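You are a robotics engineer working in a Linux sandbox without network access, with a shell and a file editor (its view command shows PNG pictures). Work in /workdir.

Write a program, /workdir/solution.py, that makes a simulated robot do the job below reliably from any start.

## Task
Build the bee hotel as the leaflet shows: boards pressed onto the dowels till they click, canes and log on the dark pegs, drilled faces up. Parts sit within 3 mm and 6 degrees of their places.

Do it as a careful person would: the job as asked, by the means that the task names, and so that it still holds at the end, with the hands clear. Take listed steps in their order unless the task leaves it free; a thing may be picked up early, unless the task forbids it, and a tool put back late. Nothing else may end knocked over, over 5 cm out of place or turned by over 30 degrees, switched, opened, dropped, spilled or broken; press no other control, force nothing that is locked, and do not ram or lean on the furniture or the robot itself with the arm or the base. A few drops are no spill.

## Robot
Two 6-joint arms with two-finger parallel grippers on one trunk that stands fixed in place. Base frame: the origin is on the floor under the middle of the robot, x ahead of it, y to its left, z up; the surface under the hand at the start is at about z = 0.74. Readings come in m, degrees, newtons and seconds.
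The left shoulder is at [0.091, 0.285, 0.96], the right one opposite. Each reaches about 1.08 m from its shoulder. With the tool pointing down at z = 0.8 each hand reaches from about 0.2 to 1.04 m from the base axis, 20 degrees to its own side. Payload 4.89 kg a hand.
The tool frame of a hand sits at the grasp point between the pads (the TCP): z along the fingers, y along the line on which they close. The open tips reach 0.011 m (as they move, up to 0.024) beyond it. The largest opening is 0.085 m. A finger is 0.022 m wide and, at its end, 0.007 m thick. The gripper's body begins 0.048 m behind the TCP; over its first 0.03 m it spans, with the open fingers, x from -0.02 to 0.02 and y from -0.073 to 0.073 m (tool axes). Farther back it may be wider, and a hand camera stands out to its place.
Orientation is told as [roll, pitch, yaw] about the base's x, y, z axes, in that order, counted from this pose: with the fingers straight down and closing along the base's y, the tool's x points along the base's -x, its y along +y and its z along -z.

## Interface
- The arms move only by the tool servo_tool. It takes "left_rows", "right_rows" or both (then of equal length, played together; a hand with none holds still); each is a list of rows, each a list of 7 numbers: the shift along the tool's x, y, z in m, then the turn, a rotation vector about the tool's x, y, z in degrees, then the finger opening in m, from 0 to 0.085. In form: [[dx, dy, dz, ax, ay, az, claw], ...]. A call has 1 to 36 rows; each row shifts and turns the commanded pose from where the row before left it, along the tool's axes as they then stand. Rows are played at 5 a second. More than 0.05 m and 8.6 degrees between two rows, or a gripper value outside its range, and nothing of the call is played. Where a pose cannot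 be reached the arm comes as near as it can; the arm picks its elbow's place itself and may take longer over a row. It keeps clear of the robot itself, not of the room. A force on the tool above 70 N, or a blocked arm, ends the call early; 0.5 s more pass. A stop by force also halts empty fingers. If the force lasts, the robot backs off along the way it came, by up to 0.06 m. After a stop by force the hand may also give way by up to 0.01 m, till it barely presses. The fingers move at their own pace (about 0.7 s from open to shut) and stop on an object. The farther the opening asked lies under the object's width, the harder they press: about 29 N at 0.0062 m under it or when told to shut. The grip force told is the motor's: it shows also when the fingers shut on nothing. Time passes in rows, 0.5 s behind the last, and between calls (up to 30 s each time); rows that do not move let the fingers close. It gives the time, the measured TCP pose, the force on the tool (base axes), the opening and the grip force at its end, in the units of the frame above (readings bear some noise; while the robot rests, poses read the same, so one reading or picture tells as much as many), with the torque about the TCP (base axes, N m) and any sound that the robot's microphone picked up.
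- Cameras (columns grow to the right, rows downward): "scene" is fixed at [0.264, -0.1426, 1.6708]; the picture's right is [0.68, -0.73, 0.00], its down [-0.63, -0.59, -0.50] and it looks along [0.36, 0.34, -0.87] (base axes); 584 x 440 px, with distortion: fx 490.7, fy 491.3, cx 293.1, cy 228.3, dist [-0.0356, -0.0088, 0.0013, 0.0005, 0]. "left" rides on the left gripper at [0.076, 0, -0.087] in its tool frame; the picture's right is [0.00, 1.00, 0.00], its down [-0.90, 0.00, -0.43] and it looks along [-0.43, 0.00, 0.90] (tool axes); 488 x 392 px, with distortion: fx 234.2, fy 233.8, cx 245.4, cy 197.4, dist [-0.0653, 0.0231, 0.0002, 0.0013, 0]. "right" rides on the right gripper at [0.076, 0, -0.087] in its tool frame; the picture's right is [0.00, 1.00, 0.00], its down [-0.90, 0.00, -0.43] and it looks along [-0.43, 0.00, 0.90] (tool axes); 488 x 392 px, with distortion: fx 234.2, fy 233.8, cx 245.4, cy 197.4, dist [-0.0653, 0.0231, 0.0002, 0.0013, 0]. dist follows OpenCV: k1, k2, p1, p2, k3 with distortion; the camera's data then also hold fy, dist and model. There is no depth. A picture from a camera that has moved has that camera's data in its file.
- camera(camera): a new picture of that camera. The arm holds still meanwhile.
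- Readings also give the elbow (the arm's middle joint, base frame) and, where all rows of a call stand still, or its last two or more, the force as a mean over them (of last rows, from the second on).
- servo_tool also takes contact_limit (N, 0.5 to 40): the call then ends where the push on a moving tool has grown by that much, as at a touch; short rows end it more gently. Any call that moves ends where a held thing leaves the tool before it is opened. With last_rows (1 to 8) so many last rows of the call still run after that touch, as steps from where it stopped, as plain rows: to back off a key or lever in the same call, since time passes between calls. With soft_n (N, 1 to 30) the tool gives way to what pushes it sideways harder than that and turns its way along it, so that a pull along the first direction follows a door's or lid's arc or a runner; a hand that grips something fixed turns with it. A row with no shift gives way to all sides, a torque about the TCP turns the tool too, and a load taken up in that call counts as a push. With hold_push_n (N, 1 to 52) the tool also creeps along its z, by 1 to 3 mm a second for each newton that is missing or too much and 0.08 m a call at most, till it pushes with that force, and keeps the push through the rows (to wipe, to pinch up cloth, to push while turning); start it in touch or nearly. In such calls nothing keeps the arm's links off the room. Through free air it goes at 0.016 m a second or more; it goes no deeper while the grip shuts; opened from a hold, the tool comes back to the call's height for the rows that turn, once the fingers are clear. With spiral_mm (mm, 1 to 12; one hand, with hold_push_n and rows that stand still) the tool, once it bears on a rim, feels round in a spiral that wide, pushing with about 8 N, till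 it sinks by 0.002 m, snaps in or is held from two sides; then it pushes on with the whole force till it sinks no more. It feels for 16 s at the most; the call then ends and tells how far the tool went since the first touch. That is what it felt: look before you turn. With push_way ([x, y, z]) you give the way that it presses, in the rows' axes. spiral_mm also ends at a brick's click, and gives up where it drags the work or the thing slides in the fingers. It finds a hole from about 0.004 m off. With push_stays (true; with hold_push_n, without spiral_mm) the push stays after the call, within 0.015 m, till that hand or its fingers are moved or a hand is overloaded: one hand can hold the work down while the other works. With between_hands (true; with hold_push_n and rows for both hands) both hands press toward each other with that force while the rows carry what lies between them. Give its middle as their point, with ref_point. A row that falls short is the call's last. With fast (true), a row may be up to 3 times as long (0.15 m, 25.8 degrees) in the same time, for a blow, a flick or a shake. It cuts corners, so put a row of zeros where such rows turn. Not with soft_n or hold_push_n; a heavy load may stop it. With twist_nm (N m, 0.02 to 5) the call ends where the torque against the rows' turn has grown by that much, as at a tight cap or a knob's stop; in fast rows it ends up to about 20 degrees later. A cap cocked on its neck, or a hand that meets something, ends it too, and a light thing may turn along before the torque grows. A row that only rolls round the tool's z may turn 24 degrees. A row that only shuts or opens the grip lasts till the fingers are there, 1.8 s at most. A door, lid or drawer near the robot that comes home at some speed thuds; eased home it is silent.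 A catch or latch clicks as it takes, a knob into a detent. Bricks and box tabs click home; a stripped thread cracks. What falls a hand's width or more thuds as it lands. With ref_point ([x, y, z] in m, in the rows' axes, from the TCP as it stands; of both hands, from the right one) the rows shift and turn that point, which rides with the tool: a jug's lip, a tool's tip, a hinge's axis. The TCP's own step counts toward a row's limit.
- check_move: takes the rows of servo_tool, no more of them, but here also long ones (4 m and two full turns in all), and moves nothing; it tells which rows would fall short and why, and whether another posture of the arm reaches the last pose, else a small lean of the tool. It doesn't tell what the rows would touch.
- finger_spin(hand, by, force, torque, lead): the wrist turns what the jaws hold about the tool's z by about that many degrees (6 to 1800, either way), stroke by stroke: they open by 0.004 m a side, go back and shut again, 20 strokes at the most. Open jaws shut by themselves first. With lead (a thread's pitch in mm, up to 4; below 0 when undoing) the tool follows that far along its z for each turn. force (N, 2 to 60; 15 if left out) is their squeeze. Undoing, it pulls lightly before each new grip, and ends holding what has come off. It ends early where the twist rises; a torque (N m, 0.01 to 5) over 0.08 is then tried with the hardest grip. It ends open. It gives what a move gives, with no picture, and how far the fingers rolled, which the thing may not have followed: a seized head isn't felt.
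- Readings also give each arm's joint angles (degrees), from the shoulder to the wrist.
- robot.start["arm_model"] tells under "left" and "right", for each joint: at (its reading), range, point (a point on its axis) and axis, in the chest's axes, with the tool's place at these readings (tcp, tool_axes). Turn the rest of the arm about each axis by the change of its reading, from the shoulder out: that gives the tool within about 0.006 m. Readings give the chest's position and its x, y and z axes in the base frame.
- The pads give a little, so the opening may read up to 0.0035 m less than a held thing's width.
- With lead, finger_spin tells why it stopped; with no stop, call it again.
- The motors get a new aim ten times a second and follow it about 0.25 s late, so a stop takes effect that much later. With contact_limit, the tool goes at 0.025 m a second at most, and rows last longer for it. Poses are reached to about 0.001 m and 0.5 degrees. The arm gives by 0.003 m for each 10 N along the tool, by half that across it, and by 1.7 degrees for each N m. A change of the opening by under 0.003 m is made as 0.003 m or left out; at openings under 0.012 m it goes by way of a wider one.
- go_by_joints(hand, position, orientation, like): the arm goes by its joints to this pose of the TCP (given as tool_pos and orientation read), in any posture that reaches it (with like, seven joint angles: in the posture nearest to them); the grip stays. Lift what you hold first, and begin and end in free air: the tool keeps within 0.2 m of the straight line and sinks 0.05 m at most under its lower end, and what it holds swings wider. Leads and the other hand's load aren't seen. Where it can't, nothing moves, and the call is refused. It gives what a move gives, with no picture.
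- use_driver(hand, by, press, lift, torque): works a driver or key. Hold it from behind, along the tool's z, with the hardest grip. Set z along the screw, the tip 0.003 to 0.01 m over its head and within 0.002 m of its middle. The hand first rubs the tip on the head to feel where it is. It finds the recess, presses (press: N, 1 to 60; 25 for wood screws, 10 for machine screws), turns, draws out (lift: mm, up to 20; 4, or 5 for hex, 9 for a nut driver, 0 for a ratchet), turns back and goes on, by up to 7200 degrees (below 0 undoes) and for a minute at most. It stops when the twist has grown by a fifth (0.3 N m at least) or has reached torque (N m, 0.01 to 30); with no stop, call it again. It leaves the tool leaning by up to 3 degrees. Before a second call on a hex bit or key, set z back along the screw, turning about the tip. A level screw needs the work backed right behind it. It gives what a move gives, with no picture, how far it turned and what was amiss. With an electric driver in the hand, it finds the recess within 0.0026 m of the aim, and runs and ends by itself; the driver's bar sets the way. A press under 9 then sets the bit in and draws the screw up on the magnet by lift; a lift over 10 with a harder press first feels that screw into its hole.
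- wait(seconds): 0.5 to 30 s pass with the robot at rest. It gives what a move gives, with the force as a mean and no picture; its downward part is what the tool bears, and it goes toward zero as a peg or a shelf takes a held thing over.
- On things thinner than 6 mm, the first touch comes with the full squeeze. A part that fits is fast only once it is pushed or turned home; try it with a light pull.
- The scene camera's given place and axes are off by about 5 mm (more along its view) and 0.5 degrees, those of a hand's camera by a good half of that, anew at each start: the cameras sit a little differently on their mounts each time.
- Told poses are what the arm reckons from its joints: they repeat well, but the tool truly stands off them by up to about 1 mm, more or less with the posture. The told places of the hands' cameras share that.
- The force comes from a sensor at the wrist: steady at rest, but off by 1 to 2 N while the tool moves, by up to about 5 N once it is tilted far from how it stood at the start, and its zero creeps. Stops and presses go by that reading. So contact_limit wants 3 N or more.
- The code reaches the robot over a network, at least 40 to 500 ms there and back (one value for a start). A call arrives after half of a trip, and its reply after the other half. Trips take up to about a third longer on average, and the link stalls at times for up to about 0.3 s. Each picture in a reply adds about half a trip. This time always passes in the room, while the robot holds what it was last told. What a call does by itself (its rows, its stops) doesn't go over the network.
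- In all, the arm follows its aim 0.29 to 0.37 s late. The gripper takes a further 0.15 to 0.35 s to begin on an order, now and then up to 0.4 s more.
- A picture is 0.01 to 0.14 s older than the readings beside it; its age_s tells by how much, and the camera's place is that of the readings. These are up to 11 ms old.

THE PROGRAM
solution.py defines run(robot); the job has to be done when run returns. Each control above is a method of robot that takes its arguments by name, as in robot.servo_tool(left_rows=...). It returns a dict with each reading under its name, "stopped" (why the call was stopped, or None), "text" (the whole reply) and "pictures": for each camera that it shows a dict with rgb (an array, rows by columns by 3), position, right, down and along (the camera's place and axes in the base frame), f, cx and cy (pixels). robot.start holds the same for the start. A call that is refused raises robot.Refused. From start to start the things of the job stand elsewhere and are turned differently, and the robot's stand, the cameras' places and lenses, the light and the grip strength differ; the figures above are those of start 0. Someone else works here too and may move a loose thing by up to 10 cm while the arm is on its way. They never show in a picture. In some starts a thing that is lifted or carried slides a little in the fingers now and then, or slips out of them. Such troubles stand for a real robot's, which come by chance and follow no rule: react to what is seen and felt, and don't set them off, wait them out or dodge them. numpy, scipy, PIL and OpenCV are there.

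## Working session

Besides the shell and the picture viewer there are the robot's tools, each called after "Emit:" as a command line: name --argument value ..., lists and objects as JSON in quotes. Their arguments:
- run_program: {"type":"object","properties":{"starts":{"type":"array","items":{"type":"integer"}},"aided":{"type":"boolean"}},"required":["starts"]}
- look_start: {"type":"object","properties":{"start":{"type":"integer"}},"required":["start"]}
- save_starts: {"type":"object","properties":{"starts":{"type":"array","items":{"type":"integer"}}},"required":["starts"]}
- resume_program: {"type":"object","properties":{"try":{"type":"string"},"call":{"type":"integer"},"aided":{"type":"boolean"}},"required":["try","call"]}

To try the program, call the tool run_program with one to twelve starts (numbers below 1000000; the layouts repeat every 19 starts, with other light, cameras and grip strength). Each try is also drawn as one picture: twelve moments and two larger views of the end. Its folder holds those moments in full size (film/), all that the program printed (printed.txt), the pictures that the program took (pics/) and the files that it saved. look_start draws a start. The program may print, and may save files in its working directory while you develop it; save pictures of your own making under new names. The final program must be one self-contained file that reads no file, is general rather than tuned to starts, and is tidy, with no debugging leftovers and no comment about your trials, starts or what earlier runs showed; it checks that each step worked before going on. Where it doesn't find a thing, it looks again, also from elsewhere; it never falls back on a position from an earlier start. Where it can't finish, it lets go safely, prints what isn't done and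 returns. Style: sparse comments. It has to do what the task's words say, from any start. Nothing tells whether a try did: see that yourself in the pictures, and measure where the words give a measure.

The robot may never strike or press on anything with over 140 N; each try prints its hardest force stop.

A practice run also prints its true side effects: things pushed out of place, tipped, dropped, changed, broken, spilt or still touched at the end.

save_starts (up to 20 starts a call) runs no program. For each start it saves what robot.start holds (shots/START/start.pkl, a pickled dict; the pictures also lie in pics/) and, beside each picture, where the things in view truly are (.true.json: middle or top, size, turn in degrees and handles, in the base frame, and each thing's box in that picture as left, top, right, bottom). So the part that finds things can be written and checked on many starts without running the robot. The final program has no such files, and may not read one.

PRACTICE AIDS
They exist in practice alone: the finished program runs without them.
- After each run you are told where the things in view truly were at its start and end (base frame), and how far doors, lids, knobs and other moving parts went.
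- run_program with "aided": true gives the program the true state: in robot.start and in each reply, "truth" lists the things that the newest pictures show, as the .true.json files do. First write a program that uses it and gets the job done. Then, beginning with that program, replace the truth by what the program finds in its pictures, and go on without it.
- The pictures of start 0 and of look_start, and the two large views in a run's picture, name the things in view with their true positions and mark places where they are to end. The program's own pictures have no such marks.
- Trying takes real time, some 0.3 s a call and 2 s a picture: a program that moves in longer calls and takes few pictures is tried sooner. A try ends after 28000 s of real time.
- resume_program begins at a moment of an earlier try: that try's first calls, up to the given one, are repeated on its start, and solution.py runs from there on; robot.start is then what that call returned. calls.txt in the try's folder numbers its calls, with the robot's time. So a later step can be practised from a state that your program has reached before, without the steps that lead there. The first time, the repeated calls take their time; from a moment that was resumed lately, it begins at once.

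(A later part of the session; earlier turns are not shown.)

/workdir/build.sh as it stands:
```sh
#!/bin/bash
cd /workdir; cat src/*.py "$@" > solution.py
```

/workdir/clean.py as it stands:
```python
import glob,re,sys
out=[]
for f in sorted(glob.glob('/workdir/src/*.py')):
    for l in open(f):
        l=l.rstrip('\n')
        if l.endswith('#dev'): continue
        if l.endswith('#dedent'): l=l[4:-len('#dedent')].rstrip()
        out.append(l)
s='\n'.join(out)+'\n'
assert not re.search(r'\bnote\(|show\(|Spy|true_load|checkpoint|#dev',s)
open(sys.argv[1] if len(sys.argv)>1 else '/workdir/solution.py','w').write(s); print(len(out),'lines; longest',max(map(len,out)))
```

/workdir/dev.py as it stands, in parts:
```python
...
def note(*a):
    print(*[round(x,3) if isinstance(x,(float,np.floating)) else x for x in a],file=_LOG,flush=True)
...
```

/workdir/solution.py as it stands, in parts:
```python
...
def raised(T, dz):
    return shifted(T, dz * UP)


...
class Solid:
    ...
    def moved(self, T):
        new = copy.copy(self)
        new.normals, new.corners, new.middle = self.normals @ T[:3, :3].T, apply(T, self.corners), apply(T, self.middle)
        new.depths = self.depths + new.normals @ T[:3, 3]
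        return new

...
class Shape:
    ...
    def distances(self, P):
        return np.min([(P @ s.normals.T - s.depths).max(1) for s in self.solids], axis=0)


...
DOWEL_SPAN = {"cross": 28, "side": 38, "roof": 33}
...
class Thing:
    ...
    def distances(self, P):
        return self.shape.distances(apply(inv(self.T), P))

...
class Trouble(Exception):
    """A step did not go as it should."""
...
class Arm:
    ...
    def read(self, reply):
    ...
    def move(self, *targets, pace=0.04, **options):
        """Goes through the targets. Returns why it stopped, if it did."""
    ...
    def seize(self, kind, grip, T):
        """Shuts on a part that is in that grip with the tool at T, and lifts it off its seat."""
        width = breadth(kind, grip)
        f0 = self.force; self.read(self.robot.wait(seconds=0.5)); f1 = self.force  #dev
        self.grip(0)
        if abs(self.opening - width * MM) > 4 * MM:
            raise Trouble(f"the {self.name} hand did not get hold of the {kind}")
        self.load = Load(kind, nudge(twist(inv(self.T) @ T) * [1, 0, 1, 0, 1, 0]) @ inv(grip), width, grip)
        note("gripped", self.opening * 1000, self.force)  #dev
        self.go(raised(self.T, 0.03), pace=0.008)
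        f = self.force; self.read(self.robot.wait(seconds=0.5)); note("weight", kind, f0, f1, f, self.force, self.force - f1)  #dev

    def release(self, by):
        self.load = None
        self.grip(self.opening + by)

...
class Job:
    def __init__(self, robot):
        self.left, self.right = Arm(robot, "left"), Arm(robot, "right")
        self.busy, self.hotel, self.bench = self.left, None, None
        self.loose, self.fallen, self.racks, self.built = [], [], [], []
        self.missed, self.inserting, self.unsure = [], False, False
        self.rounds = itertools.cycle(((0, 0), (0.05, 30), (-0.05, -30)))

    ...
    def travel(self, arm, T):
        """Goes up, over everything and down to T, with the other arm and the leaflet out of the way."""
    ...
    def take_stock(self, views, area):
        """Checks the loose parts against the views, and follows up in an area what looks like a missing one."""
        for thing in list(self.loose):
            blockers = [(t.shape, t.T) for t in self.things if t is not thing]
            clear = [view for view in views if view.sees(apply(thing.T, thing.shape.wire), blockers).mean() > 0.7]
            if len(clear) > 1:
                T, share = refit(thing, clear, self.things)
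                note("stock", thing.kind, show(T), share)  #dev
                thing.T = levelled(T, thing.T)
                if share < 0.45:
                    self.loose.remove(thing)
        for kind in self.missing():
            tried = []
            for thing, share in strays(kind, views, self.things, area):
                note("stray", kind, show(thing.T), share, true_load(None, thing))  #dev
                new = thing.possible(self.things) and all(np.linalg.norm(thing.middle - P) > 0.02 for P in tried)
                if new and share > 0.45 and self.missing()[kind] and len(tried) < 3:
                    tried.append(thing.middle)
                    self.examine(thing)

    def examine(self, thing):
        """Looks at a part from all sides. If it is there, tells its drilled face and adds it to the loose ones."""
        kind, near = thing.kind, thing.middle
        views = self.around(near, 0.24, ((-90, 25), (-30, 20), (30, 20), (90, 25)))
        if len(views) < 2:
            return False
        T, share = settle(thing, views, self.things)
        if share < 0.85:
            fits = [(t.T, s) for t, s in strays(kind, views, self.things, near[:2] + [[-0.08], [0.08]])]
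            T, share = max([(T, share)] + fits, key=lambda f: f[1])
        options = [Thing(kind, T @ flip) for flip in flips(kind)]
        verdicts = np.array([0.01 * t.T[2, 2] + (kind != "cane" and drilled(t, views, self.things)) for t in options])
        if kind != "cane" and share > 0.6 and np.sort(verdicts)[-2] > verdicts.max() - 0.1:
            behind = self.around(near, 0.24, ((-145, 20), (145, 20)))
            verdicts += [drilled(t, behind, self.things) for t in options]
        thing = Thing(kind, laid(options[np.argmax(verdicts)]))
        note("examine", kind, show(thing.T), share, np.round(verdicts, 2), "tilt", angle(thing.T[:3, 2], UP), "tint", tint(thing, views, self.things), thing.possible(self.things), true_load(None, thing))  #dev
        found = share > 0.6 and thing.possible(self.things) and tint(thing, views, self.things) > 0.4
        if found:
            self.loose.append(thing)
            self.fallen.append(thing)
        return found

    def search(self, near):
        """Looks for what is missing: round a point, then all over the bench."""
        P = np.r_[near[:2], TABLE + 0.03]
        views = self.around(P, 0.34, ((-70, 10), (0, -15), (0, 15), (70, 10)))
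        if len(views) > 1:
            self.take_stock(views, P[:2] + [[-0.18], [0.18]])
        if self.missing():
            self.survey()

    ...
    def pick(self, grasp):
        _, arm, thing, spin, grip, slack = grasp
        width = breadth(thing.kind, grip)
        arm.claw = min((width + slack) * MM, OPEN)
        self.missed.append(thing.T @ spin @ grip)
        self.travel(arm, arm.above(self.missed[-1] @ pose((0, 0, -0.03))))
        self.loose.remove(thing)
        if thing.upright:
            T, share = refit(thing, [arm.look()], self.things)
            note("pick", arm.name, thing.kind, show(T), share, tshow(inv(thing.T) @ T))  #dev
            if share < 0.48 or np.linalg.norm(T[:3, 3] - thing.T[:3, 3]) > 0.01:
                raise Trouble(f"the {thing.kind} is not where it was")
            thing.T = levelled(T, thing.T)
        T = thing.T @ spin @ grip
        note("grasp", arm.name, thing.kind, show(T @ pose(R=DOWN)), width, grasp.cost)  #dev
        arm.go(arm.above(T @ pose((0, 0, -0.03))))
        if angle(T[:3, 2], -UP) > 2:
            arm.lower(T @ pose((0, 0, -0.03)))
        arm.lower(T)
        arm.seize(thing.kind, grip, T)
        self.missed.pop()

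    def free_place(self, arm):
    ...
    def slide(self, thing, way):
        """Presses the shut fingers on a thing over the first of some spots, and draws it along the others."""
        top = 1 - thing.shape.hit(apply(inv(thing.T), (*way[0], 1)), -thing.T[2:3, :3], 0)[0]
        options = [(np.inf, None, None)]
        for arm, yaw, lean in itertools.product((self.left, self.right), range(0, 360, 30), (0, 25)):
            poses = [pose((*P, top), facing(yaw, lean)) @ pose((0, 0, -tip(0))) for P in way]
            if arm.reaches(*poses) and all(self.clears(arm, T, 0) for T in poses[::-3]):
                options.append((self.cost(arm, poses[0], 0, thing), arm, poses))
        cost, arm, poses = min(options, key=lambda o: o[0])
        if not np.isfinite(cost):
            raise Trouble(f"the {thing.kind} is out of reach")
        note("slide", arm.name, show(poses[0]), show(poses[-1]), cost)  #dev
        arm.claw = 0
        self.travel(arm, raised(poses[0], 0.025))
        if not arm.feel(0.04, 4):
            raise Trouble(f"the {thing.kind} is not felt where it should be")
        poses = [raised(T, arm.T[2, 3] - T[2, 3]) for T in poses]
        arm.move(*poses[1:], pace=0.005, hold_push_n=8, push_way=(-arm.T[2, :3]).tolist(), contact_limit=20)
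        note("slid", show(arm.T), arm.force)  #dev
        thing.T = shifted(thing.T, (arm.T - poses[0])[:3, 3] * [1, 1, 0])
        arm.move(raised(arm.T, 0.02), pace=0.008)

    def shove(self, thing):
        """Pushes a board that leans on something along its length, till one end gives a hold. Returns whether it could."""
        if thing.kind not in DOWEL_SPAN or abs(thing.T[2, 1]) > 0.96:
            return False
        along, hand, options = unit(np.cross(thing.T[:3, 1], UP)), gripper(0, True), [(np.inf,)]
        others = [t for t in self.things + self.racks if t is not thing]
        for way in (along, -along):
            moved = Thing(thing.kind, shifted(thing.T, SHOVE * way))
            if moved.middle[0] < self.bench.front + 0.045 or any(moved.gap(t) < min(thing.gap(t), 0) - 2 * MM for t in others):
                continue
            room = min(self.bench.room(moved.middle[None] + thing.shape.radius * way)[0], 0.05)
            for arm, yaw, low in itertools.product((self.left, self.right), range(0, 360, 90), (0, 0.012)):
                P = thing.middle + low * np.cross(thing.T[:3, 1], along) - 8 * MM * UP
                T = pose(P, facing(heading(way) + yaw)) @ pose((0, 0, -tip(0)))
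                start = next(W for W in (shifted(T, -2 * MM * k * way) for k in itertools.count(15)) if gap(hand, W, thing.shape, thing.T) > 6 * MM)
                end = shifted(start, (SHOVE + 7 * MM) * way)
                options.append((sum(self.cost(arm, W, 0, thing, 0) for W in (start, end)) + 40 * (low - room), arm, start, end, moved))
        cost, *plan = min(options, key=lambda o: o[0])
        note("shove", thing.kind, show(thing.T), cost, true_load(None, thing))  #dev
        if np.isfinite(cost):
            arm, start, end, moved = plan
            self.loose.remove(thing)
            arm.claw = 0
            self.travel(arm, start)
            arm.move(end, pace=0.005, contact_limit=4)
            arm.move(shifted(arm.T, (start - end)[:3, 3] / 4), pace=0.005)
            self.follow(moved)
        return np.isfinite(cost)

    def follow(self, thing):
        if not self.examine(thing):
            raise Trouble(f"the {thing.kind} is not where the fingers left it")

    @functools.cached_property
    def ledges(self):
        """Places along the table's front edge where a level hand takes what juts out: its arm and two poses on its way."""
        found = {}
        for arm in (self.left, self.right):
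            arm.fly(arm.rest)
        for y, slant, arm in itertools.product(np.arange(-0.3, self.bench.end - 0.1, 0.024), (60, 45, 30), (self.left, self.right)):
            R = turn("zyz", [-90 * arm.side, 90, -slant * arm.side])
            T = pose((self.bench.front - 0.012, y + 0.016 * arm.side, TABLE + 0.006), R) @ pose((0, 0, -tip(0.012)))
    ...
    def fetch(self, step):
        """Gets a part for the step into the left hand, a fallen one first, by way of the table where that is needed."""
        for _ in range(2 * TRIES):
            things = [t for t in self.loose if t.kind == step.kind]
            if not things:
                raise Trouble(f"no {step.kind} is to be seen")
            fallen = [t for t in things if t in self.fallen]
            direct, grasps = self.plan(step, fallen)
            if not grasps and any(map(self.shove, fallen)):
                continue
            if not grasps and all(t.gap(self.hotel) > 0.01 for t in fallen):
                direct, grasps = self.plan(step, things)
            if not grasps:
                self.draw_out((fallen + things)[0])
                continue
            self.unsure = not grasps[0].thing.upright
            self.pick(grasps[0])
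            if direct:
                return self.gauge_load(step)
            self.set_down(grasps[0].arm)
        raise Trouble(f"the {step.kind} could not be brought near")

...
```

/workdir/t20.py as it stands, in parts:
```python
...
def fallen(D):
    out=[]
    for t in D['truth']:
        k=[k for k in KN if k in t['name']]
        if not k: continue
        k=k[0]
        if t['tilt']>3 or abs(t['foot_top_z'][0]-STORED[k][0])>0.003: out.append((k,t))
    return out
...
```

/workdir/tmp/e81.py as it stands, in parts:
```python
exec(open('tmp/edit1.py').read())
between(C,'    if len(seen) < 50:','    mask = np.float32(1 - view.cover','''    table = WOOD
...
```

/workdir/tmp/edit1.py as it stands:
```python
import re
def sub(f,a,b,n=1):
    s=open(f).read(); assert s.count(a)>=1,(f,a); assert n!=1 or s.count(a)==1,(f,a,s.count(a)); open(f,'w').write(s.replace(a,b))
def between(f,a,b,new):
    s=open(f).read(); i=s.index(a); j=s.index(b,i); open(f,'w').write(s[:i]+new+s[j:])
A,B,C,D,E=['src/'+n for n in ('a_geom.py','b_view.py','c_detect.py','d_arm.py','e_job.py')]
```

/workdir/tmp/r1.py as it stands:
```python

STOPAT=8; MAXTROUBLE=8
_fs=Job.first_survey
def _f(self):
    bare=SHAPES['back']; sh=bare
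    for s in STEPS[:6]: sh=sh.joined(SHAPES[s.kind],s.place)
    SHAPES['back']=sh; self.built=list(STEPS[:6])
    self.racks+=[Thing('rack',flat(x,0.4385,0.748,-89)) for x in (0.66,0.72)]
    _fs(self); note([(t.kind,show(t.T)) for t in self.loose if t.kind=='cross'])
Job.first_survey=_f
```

Emit:
resume_program --try "042_start1018" --call 544 --aided true

```text
start 1018: the program crashed; ended at 1798 s after 475 calls; force stops 0; side effects: none; picture: runs/044_start1018/film.png
truly, at the start (base frame, m): back board middle [0.813, 0.237, 0.796], turned 82.0 degrees; cross board middle [0.66, 0.438, 0.783], turned -89.0 degrees; cross board middle [0.72, 0.439, 0.783], turned -89.0 degrees; cross board middle [0.78, 0.439, 0.783], turned -89.0 degrees; side board middle [0.964, 0.091, 0.783], turned -104.0 degrees; roof board middle [0.755, 0.574, 0.798], turned -93.0 degrees; side board middle [0.95, 0.033, 0.783], turned -104.0 degrees; roof board middle [0.821, 0.571, 0.798], turned -93.0 degrees; drilled block middle [0.66, 0.197, 0.782], turned -73.0 degrees; drilled block middle [0.747, 0.07, 0.782], turned -147.0 degrees; drilled log middle [0.661, -0.057, 0.782], turned 125.0 degrees; bamboo cane middle [0.779, -0.131, 0.794], turned -67.0 degrees; bamboo cane middle [0.798, -0.175, 0.794], turned -67.0 degrees; bamboo cane middle [0.817, -0.219, 0.794], turned -67.0 degrees; bamboo cane middle [0.823, -0.112, 0.794], turned -67.0 degrees; bamboo cane middle [0.843, -0.156, 0.794], turned -67.0 degrees
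truly, at the end (base frame, m): back board middle [0.806, 0.23, 0.796], turned 94.0 degrees; cross board middle [0.831, 0.232, 0.787], turned -86.0 degrees; cross board middle [0.686, 0.447, 0.746], turned -163.0 degrees; cross board middle [0.799, 0.23, 0.787], turned 94.0 degrees; side board middle [0.964, 0.091, 0.783], turned -104.0 degrees; roof board middle [0.755, 0.574, 0.798], turned -93.0 degrees; side board middle [0.95, 0.033, 0.783], turned -104.0 degrees; roof board middle [0.821, 0.571, 0.798], turned -93.0 degrees; drilled block middle [0.747, 0.07, 0.782], turned -147.0 degrees; drilled log middle [0.661, -0.057, 0.782], turned 125.0 degrees; bamboo cane middle [0.814, 0.25, 0.795], turned 58.0 degrees; bamboo cane middle [0.815, 0.231, 0.795], turned 61.0 degrees; bamboo cane middle [0.818, 0.192, 0.795], turned 69.0 degrees; bamboo cane middle [0.823, -0.112, 0.794], turned -67.0 degrees; bamboo cane middle [0.813, 0.268, 0.795], turned 70.0 degrees; bamboo cane middle [0.816, 0.212, 0.795], turned 68.0 degrees
part 7: the left hand met something on its way down
part 7: the left hand did not get hold of the cross
part 8: the left hand did not get hold of the cross
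part 8: the cross is out of reach
part 8: the cross is out of reach
part 8: the cross is out of reach
part 8: the cross is out of reach
part 8: the cross is out of reach
part 8: the cross is out of reach
too many troubles
```

```bash
cd /workdir; grep -v "^stray\|^candidate\|^calib\|^stock\|^hotel\|^aligned\|^felt" runs/044_start1018/log.txt | cut -c1-170 | head -90
```

```text
      > 916.1 left ['taken']
      > 916.1 right ['taken']
find_hotel [0.57, 0.22, 0.23, 0.2, 0.21]
examine cross [721.8 429.7 765.7 | 62.50 -0.14 90.47] 0.897 [ 0.   -0.03] tilt 62.497 tint 0.967 True true [1.1 0.  0.2] tilt 63
[('cross', '[795.2 431.3 748.4 | 0.03 0.01 90.31]'), ('cross', '[721.8 429.7 765.7 | 62.50 -0.14 90.47]')]
checkpoint 6 call 59 cross cpu 150
shove cross [721.8 429.7 765.7 | 62.50 -0.14 90.47] 1.586 true [1.1 0.  0.2] tilt 63
examine cross [719.8 458.9 765.7 | 62.85 0.03 92.42] 0.89 [ 0.   -0.03] tilt 62.847 tint 0.968 True true [0.8 0.2 0.3] tilt 63
grasp left cross [744.4 493.5 791.5 | -27.15 0.03 92.42] 70 33.486
      > 1105.6 left ['stopped in row 4 (left hand): the force on the tool changed by as much as was asked; the commanded pose now li']
TROUBLE the left hand met something on its way down
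examine cross [723.8 460.7 765.6 | 62.93 -0.07 91.07] 0.906 [ 0.   -0.03] tilt 62.925 tint 0.967 True true [0.7 0.4 0.3] tilt 63
shove cross [723.8 460.7 765.6 | 62.93 -0.07 91.07] inf true [0.7 0.4 0.3] tilt 63
pick left cross [798.3 434.8 748.2 | 0.03 0.01 91.04] 0.516 [-2.39 -0.12 -0.21 | -0.00 0.00 0.25]
grasp left cross [799.1 391.4 805.7 | 0.03 0.01 91.04] 12 1.584
TROUBLE the left hand did not get hold of the cross
examine cross [790.0 450.4 748.8 | 6.54 -0.01 90.94] 0.869 [ 0.01 -1.84] tilt 6.545 tint 0.873 True true [ 0.6 -0.1 -0.5] tilt 7
pick left cross [789.9 450.6 748.6 | 6.53 0.02 91.14] 0.948 [0.23 0.07 -0.23 | -0.02 0.06 0.20]
grasp left cross [798.9 450.8 827.3 | 6.54 -0.01 91.14] 12 2.751
gripped 12.0 [-0.2  0.7  1. ]
weight cross [0.3 0.5 0.5] [0.  0.5 0.5] [ 0.8  0.  -2.8] [ 0.6 -0.1 -2.9] [ 0.6 -0.6 -3.4]
load anew [-0.11 -0.30 -0.27 | -0.51 0.22 0.17] 0.99 0.981 [-0.12 -0.16 -0.26 | -0.30 0.22 0.05] true [ 1.1 -0.3 -0.2] tilt 0
load  [-0.00 -0.09 -0.05 | -0.05 0.01 -0.01] 0.948 0.95 [-0.01 -0.04 -0.04 | -0.03 0.01 0.01] true [ 0.3 -0.5  0.1] tilt 0
find_hotel [0.59, 0.25, 0.17, 0.18, 0.18, 0.59]
      > 1311.0 left ['heard: thud']
load  [0.07 -0.25 -0.15 | -0.31 -0.02 -0.00] 0.911 0.903 [0.01 -0.09 -0.09 | -0.12 0.00 -0.03] true [ 0.1 -1.1  0.6] tilt 0
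find_hotel [0.79, 0.33, 0.36, 0.23, 0.29, 0.31]
load  [-0.14 0.40 -3.69 | 0.18 0.14 0.04] 0.956 0.794 [-0.35 0.20 -1.91 | 0.07 -0.05 -0.02] true [ 0.2 -0.6 -4. ] tilt 1
SLID
load anew [0.11 -0.16 -3.44 | -0.30 -0.03 -0.08] 0.839 0.53 [0.44 -0.08 -1.11 | -0.08 -0.17 -0.02] true [ 0.9 -0.2 -4.1] tilt 0
load  [0.37 0.02 0.29 | 0.11 -0.15 -0.12] 0.819 0.833 [0.24 -0.01 0.15 | 0.05 -0.10 -0.06] true [ 0.5 -0.6 -0.1] tilt 0
load  [-0.12 -0.29 -0.22 | -0.25 0.09 0.14] 0.929 0.91 [-0.06 -0.11 -0.18 | -0.10 0.06 0.06] true [ 0.9 -0.5 -0.1] tilt 0
      > 1368.0 left ['stopped in row 4 (left hand): the force on the tool changed by as much as was asked; the commanded pose now li']
      > 1380.3 left ['the left tool went since the first touch: [0.0024, -0.0008, -0.0061]', 'stopped in row 6 (left hand): it sank and bears again, or is held from two s
spiral 8.419 [2.3 0.7 1.7]
      > 1404.4 left ['stopped in row 11 (left hand): the force on the tool changed by as much as was asked; the commanded pose now l']
press touch 1.917
      > 1406.3 left ['heard: snap']
pressed 28 0.317 1
seated [0.01 -0.05 -0.16 | -0.25 0.01 -0.32] 0.842 0.552 true [ 1.1 -0.2  0. ] tilt 0
checkpoint 7 call 221 cross cpu 218
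grasp left cross [749.4 494.3 791.4 | 27.07 0.07 -88.82] 70 33.377
TROUBLE the left hand did not get hold of the cross
examine cross [675.3 479.9 746.0 | 90.00 -0.00 16.98] 0.905 [-0.31  0.86] tilt 90.0 tint 0.909 True true [ 0.6 -0.  -0.4] tilt 90
ledges [(np.float64(-0.3), 'left', -45), (np.float64(-0.28), 'left', -45), (np.float64(-0.25), 'left', -45), (np.float64(-0.23), 'left', -45), (np.float64(-0.2), 'left', 
TROUBLE the cross is out of reach
examine cross [675.1 479.9 746.0 | -90.00 0.00 -163.00] 0.92 [ 0.86 -0.31] tilt 90.0 tint 0.907 True true [-0.8  0.  -0.3] tilt 90
TROUBLE the cross is out of reach
examine cross [675.1 480.1 746.0 | 90.00 -0.00 17.00] 0.905 [-0.31  0.88] tilt 90.0 tint 0.907 True true [ 0.7 -0.  -0.2] tilt 90
TROUBLE the cross is out of reach
examine cross [675.3 479.9 746.0 | 90.00 -0.00 16.98] 0.907 [ 0.83 -0.23] tilt 90.0 tint 0.907 True true [ 0.7 -0.  -0.4] tilt 90
TROUBLE the cross is out of reach
examine cross [675.2 479.9 746.0 | 90.00 -0.00 17.03] 0.913 [ 0.88 -0.31] tilt 90.0 tint 0.906 True true [ 0.7 -0.  -0.4] tilt 90
TROUBLE the cross is out of reach
examine cross [675.3 480.1 746.0 | 90.00 -0.00 16.93] 0.913 [-0.31  0.84] tilt 90.0 tint 0.908 True true [ 0.6 -0.  -0.3] tilt 90
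TROUBLE the cross is out of reach
```

View /workdir/runs/044_start1018/film.png

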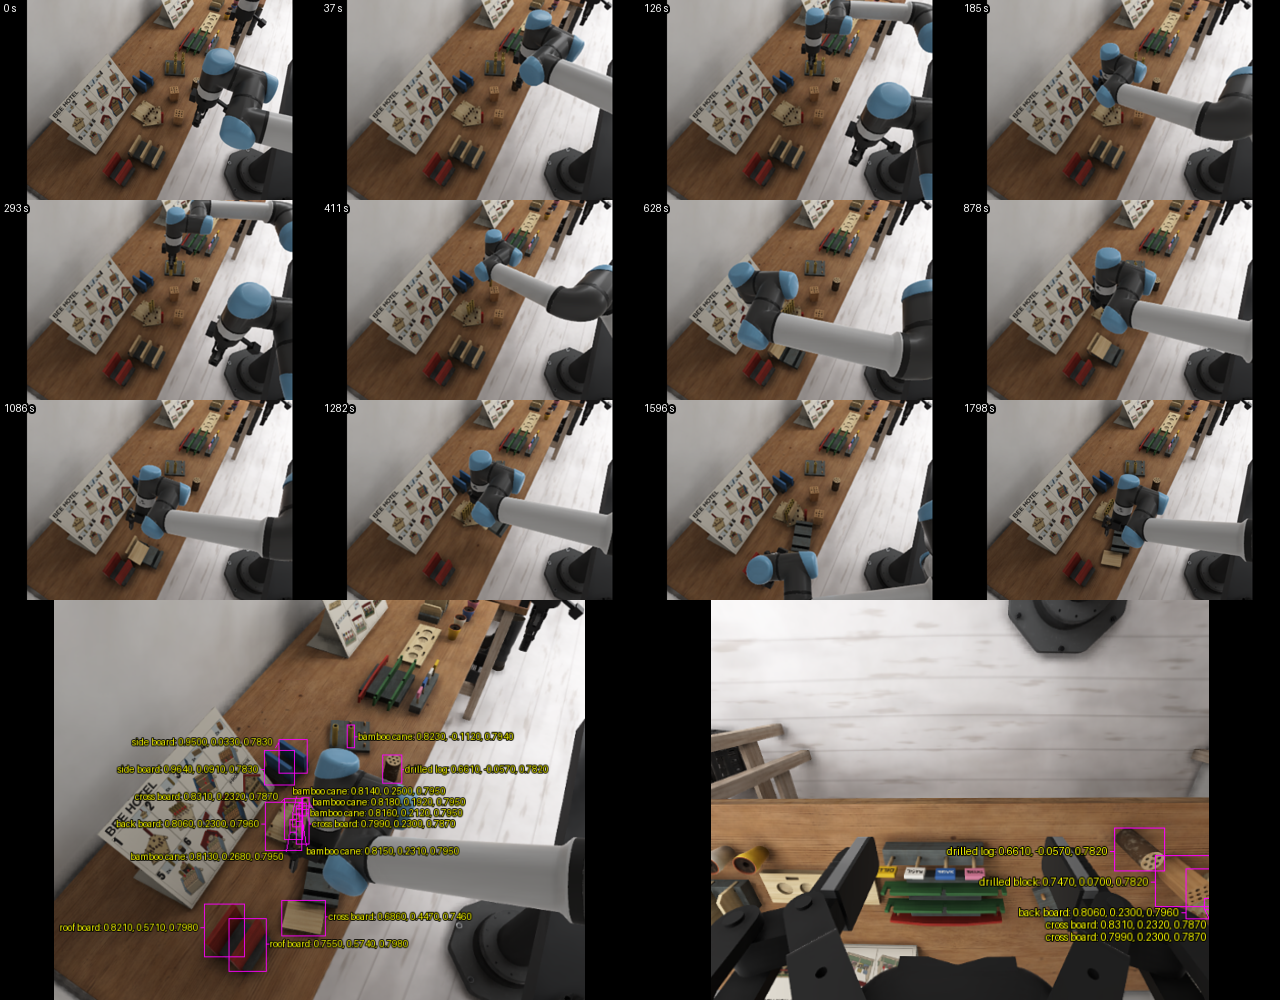

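```bash
cd /workdir && export OMP_NUM_THREADS=1 OPENBLAS_NUM_THREADS=1 && cat > tmp/e82.py <<'E0'
exec(open('tmp/edit1.py').read())
sub(D,'''        f0 = self.force; self.read(self.robot.wait(seconds=0.5)); f1 = self.force  #dev
''','')
sub(D,'''        f = self.force; self.read(self.robot.wait(seconds=0.5)); note("weight", kind, f0, f1, f, self.force, self.force - f1)  #dev
''','')
sub(E,'''        arm.seize(thing.kind, grip, T)
        self.missed.pop()
''','''        self.fresh, tare = [], arm.force[2]
        arm.seize(thing.kind, grip, T)
        note("weight", thing.kind, thing.upright, tare - arm.force[2])  #dev
        if thing.upright and thing.kind in DOWEL_SPAN and tare - arm.force[2] > 2.6:
            arm.move(T, pace=0.005, contact_limit=10)
            arm.release(0.01)
            raise Trouble(f"something hangs on the {thing.kind}")
        self.missed.pop()
''')
sub(E,'''        self.loose, self.fallen, self.racks, self.built = [], [], [], []
''','''        self.loose, self.fallen, self.fresh, self.racks, self.built = [], [], [], [], []
''')
sub(E,'''            self.loose.append(thing)
            self.fallen.append(thing)
''','''            for group in (self.loose, self.fallen, self.fresh):
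                group.append(thing)
            self.racks = [r for r in self.racks if thing.upright or np.mean(r.distances(thing.core) < 0) < 0.1]
''')
sub(E,'''            self.loose.remove(thing)
            arm.claw = 0
            self.travel(arm, start)
''','''            self.loose.remove(thing)
            arm.claw, self.fresh = 0, []
            self.travel(arm, start)
''')
sub(E,'''            self.follow(moved)
''','''            self.search(moved.middle)
''')
sub(E,'''        arm.claw = 0
        self.travel(arm, raised(poses[0], 0.025))
''','''        arm.claw, self.fresh = 0, []
        self.travel(arm, raised(poses[0], 0.025))
''')
sub(E,'''            things = [t for t in self.loose if t.kind == step.kind]
            if not things:
''','''            for thing in [t for t in self.loose if t.kind == step.kind and not t.upright and t not in self.fresh]:
                self.loose.remove(thing)
                self.follow(thing)
            things = [t for t in self.loose if t.kind == step.kind]
            if not things:
''')
sub(E,'''            raise Trouble(f"the {thing.kind} is not where the fingers left it")''','''            raise Trouble(f"the {thing.kind} is not where it was left")''')
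sub(E,'''            arm, start, end, moved = plan''','''            arm, start, end = plan''')
sub(E,'''arm, start, end, moved))''','''arm, start, end))''')
sub(E,'''self.search(moved.middle)''','''self.search(end[:3, 3])''')
E0
python3 tmp/e82.py && python3 - <<'E'
exec(open('/workdir/tmp/edit1.py').read())
s=open(E).read()
i=s.index('    def follow(self'); j=s.index('    @functools.cached_property',i)
blk=s[i:j]; s=s[:i]+s[j:]
k=s.index('    def search(self'); s=s[:k]+blk+s[k:]
open(E,'w').write(s)
E
./build.sh dev.py tmp/r1.py && python3 -m py_compile solution.py
```

```text
(no output)
```

Emit:
resume_program --try "042_start1018" --call 346 --aided true

```text
start 1018: the program crashed; ended at 2127 s after 610 calls; force stops 0; side effects: none; picture: runs/045_start1018/film.png
truly, at the start (base frame, m): back board middle [0.813, 0.237, 0.796], turned 82.0 degrees; cross board middle [0.66, 0.438, 0.783], turned -89.0 degrees; cross board middle [0.72, 0.439, 0.783], turned -89.0 degrees; cross board middle [0.78, 0.439, 0.783], turned -89.0 degrees; side board middle [0.964, 0.091, 0.783], turned -104.0 degrees; roof board middle [0.755, 0.574, 0.798], turned -93.0 degrees; side board middle [0.95, 0.033, 0.783], turned -104.0 degrees; roof board middle [0.821, 0.571, 0.798], turned -93.0 degrees; drilled block middle [0.66, 0.197, 0.782], turned -73.0 degrees; drilled block middle [0.747, 0.07, 0.782], turned -147.0 degrees; drilled log middle [0.661, -0.057, 0.782], turned 125.0 degrees; bamboo cane middle [0.779, -0.131, 0.794], turned -67.0 degrees; bamboo cane middle [0.798, -0.175, 0.794], turned -67.0 degrees; bamboo cane middle [0.817, -0.219, 0.794], turned -67.0 degrees; bamboo cane middle [0.823, -0.112, 0.794], turned -67.0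 degrees; bamboo cane middle [0.843, -0.156, 0.794], turned -67.0 degrees
truly, at the end (base frame, m): back board middle [0.813, 0.236, 0.796], turned 82.0 degrees; cross board middle [0.837, 0.233, 0.787], turned -98.0 degrees; cross board middle [0.806, 0.237, 0.787], turned -98.0 degrees; cross board middle [0.896, 0.225, 0.787], turned -98.0 degrees; side board middle [0.964, 0.091, 0.783], turned -104.0 degrees; roof board middle [0.755, 0.574, 0.798], turned -93.0 degrees; side board middle [0.95, 0.033, 0.783], turned -104.0 degrees; roof board middle [0.821, 0.571, 0.798], turned -93.0 degrees; drilled block middle [0.66, 0.197, 0.782], turned -73.0 degrees; drilled block middle [0.747, 0.07, 0.782], turned -147.0 degrees; drilled log middle [0.661, -0.057, 0.782], turned 125.0 degrees; bamboo cane middle [0.824, 0.254, 0.795], turned 47.0 degrees; bamboo cane middle [0.822, 0.235, 0.795], turned 60.0 degrees; bamboo cane middle [0.816, 0.198, 0.795], turned 60.0 degrees; bamboo cane middle [0.823, -0.112, 0.794], turned -67.0 degrees; bamboo cane middle [0.827, 0.272, 0.795], turned 46.0 degrees
part 7: the left hand met something on its way down
part 7: the left hand met something on its way down
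part 7: the left hand met something on its way down
part 7: the left hand did not get hold of the cross
part 7: something hangs on the cross
part 8: the left hand did not get hold of the cross
stop
```

```bash
cd /workdir; grep -v "^stray\|^candidate\|^calib\|^stock\|^hotel\|^aligned\|^felt\|^load  \|^gripped" runs/045_start1018/log.txt | cut -c1-160 | head -90
```

```text
      > 636.9 left ['taken']
      > 636.9 right ['taken']
find_hotel [0.6, 0.2, 0.24, 0.21, 0.32]
examine cross [741.0 437.8 769.5 | 33.47 0.14 90.54] 0.832 [-0.74  0.01] tilt 33.471 tint 0.953 True true [ 0.9 -1.  -0.1] tilt 34
examine cross [779.1 438.2 748.2 | 6.40 -0.03 90.57] 0.867 [ 0.01 -0.87] tilt 6.404 tint 0.692 True true [ 0.8  0.  -0. ] tilt 7
[('cross', '[741.0 437.8 769.5 | 33.47 0.14 90.54]'), ('cross', '[779.1 438.2 748.2 | 6.40 -0.03 90.57]')]
checkpoint 6 call 68 cross cpu 177
pick left cross [779.4 438.3 748.5 | 6.40 -0.04 90.41] 1.0 [0.10 -0.26 0.26 | -0.00 -0.03 -0.16]
grasp left cross [782.6 382.8 772.8 | -7.39 29.83 -93.28] 12 25.814
      > 831.1 left ['stopped in row 3 (left hand): the force on the tool changed by as much as was asked; the commanded pose now li']
TROUBLE the left hand met something on its way down
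examine cross [779.3 438.3 748.0 | 6.33 0.07 90.65] 0.859 [ 0.01 -0.89] tilt 6.332 tint 0.675 True true [1.6 0.1 0.2] tilt 7
pick left cross [779.3 439.1 748.2 | 6.37 0.08 90.61] 0.949 [0.81 -0.02 0.22 | 0.04 0.00 -0.05]
grasp left cross [782.6 383.7 772.7 | 7.30 -29.73 86.97] 12 26.113
      > 918.4 left ['stopped in row 4 (left hand): the force on the tool changed by as much as was asked; the commanded pose now li']
TROUBLE the left hand met something on its way down
examine cross [779.1 438.7 748.3 | 6.37 -0.05 90.73] 0.877 [ 0.01 -0.92] tilt 6.371 tint 0.695 True true [ 1.3 -0.  -0.1] tilt 7
pick left cross [779.2 438.8 748.5 | 6.37 -0.06 90.57] 1.0 [0.16 -0.06 0.15 | -0.00 -0.02 -0.16]
grasp left cross [782.5 383.3 772.9 | -7.35 29.85 -93.10] 12 28.813
      > 1027.3 left ['stopped in row 4 (left hand): the force on the tool changed by as much as was asked; the commanded pose now li']
TROUBLE the left hand met something on its way down
examine cross [779.4 438.5 748.6 | -0.00 -0.00 91.09] 0.625 [ 0.01 -0.01] tilt 0.0 tint 0.497 True true [ 1.4 -3.6 -0.6] tilt 7
grasp left cross [788.6 441.8 841.8 | 37.31 -24.52 73.30] 12 8.955
TROUBLE the left hand did not get hold of the cross
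examine cross [713.0 441.0 765.7 | 62.86 -0.16 90.81] 0.908 [ 0.   -0.03] tilt 62.857 tint 0.968 True true [ 1.6 -0.1  0.9] tilt 63
pick left cross [787.2 440.3 748.2 | 0.00 0.00 90.92] 0.86 [1.31 -1.00 -0.42 | 0.00 0.00 0.08]
grasp left cross [787.2 440.3 838.6 | -0.00 -0.00 90.92] 12 2.176
weight cross True 3.6
      > 1208.2 left ['stopped in row 5 (left hand): the force on the tool changed by as much as was asked; the commanded pose now li']
TROUBLE something hangs on the cross
examine cross [806.1 434.2 774.3 | -113.71 0.79 -87.31] 0.917 [2.21 0.  ] tilt 113.712 tint 0.93 True true [-1.  -0.2  1. ] tilt 114
examine cross [720.8 440.4 772.1 | 90.00 0.00 90.91] 0.899 [ 0.64 -0.  ] tilt 90.0 tint 0.95 True true [ 1.1 -0.1  0.2] tilt 90
grasp left cross [756.1 424.2 790.1 | -0.00 0.00 90.91] 70 32.312
weight cross False 0.7
set_down [712.5 288.2 746.0 | 90.00 0.00 -140.00] [702.2 325.2 763.5 | 0.00 -0.60 -140.00]
load anew [0.53 0.02 -0.09 | -0.29 -0.10 0.03] 0.898 0.895 [0.42 0.21 -0.04 | -0.12 -0.02 -0.03] true [-0.2 -0.2  0.5] tilt 90
      > 1343.6 left ['stopped in row 11 (left hand): the force on the tool changed by as much as was asked; the commanded pose now l']
examine cross [712.9 288.2 746.0 | 90.00 0.00 -140.12] 0.977 [ 0.04 -0.35] tilt 90.0 tint 0.965 True true [-1.  -0.   0.4] tilt 90
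examine cross [806.0 434.2 774.3 | -113.82 0.68 -87.30] 0.88 [2.16 0.  ] tilt 113.822 tint 0.934 True true [-1.1 -0.3  1.1] tilt 114
grasp left cross [710.3 331.6 761.7 | -0.00 30.00 39.88] 70 19.677
weight cross False 0.6
set_down [806.8 -52.5 787.5 | -140.00 90.00 0.00] [769.5 -42.5 814.0 | 0.00 -59.80 50.00]
load anew [-0.16 -2.85 -0.06 | 0.19 -0.03 -3.86] 0.987 0.459 [0.09 -0.49 -0.06 | 0.04 0.01 -0.19] true [ 0.3 -4.5 -0.1] tilt 90
      > 1425.9 left ['stopped in row 11 (left hand): the force on the tool changed by as much as was asked; the commanded pose now l']
examine cross [807.0 -51.8 787.5 | -140.27 90.00 0.00] 0.869 [-0.   -0.41] tilt 90.0 tint 0.725 True true [-0.5 -1.7  0.2] tilt 90
examine cross [806.2 434.3 774.3 | -113.72 0.74 -87.26] 0.872 [2.16 0.  ] tilt 113.713 tint 0.942 True true [-1.  -0.2  0.9] tilt 114
grasp left cross [767.5 -19.0 826.9 | -0.00 -30.00 -39.73] 12 4.025
weight cross False 0.4
set_down [780.0 -30.0 740.0 | 0.00 0.00 -120.00] [760.3 -64.2 791.9 | 0.00 59.70 -120.00]
load anew [0.66 0.01 -0.03 | 0.13 0.02 0.01] 0.966 0.947 [0.67 -0.04 0.04 | 0.06 0.02 0.01] true [ 0.1  0.7 -0.5] tilt 1
      > 1514.4 left ['stopped in row 11 (left hand): the force on the tool changed by as much as was asked; the commanded pose now l']
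examine cross [779.8 -30.1 740.0 | 0.00 -0.00 -120.51] 0.929 [ 0.01 -2.01] tilt 0.0 tint 0.764 True true [-1.6  0.5 -0. ] tilt 0
examine cross [806.0 434.2 774.3 | -113.75 0.69 -87.25] 0.88 [2.15 0.  ] tilt 113.745 tint 0.938 True true [-1.  -0.3  1. ] tilt 114
pick left cross [780.4 -29.4 739.7 | 0.01 -0.01 -120.38] 1.0 [-0.93 0.16 -0.27 | 0.01 -0.01 0.13]
grasp left cross [780.4 -29.4 819.0 | -0.00 0.00 59.62] 12 0.687
weight cross True 1.1
load anew [-0.57 0.12 0.61 | 0.07 0.16 0.06] 0.994 0.938 [-0.31 0.04 0.42 | 0.02 0.01 0.03] true [-0.1 -0.6  0.2] tilt 0
      > 1606.1 left ['stopped in row 5 (left hand): the force on the tool changed by as much as was asked; the commanded pose now li']
      > 1629.7 left ['stopped in row 11 (left hand): the force on the tool changed by as much as was asked; the commanded pose now l']
press touch 1.717
      > 1631.6 left ['heard: snap']
pressed 28 0.617 1
seated [-0.19 0.15 0.11 | -0.02 0.15 -0.14] 0.884 0.403 true [1.7 0.  0. ] tilt 0
checkpoint 7 call 418 cross cpu 351
examine cross [806.1 434.2 774.4 | -113.81 0.73 -87.29] 0.885 [2.16 0.  ] tilt 113.813 tint 0.931 True true [-1.  -0.2  1. ] tilt 114
grasp left cross [843.0 465.3 774.8 | 24.64 -14.42 86.52] 70 33.636
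weight cross False 1.2
set_down [882.0 407.9 746.0 | -90.00 0.00 160.00] [898.1 364.8 761.2 | -0.00 -14.85 -20.00]
load anew [0.62 -0.60 0.39 | -0.17 -0.54 -0.16] 0.923 0.829 [0.35 -0.15 0.23 | 0.02 -0.32 0.15] true [-0.5 -0.2 -0.7] tilt 91
      > 1693.7 left ['stopped in row 10 (left hand): the force on the tool changed by as much as was asked; the commanded pose now l']
examine cross [882.2 407.1 746.0 | -90.00 0.00 159.75] 0.99 [ 0.63 -0.41] tilt 90.0 tint 0.897 True true [ 0.3  0.  -0.7] tilt 90
grasp left cross [830.2 389.0 761.7 | 0.00 -30.00 -20.25] 70 20.016
TROUBLE the left hand did not get hold of the cross
examine cross [898.3 377.6 746.0 | 90.00 -0.00 -4.55] 0.973 [ 0.68 -0.34] tilt 90.0 tint 0.911 True true [ 0.3 -0.  -1.3] tilt 90
grasp left cross [929.0 340.1 764.1 | 0.00 -0.00 -4.55] 70 30.005
weight cross False 1.8
set_down [882.0 407.9 746.0 | 90.00 0.00 -20.00] [901.8 363.4 764.7 | -0.00 0.10 -20.00]
load anew [-0.63 0.94 0.12 | 0.31 -0.03 0.20] 0.961 0.958 [-0.65 0.81 0.07 | 0.08 0.00 0.22] true [-0.6  0.2 -1.3] tilt 90
      > 1840.8 left ['stopped in row 10 (left hand): the force on the tool changed by as much as was asked; the commanded pose now l']
examine cross [882.9 406.9 746.0 | 90.00 -0.00 -20.17] 0.99 [ 0.64 -0.35] tilt 90.0 tint 0.901 True true [-0.1 -0.  -1. ] tilt 90
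grasp left cross [846.6 382.9 761.7 | -0.00 30.00 159.83] 70 20.379
weight cross False 1.0
set_down [920.0 420.0 787.5 | 0.00 -90.00 0.00] [885.0 404.1 813.4 | 0.00 -60.00 90.00]
load anew [-0.65 -0.58 -0.01 | 0.16 0.16 0.16] 1.0 1.0 [-0.61 -0.60 0.01 | 0.10 0.12 0.19] true [-0.9  0.1 -0.4] tilt 90
      > 1925.9 left ['stopped in row 6 (left hand): the force on the tool changed by as much as was asked; the commanded pose now li']
examine cross [920.2 420.8 787.5 | 179.67 90.00 0.00] 0.816 [-0.   -0.39] tilt 90.0 tint 0.729 True true [-0.5 -1.4  0.2] tilt 90
grasp left cross [868.8 420.5 826.9 | -0.00 -30.00 0.33] 12 3.957
weight cross False 0.9
set_down [900.0 375.0 740.0 | 0.00 0.00 100.00] [893.2 413.8 791.6 | 0.00 60.00 100.00]
load anew [0.02 0.12 -0.32 | 0.09 0.15 -0.05] 0.81 0.803 [0.08 0.04 -0.24 | 0.03 0.11 -0.03] true [ 1.   0.2 -0.8] tilt 0
```

```bash
cd /workdir && cp -r src src_v7 && python3 clean.py && python3 -m py_compile solution.py && wc -l solution.py && grep -n "note(\|#dev" solution.py; python3 -m pyflakes solution.py 2>/dev/null | head; ls runs | tail -5
```

```text
1770 lines; longest 148
1770 solution.py
043_start82
043_start83
043_start84
044_start1018
045_start1018
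```

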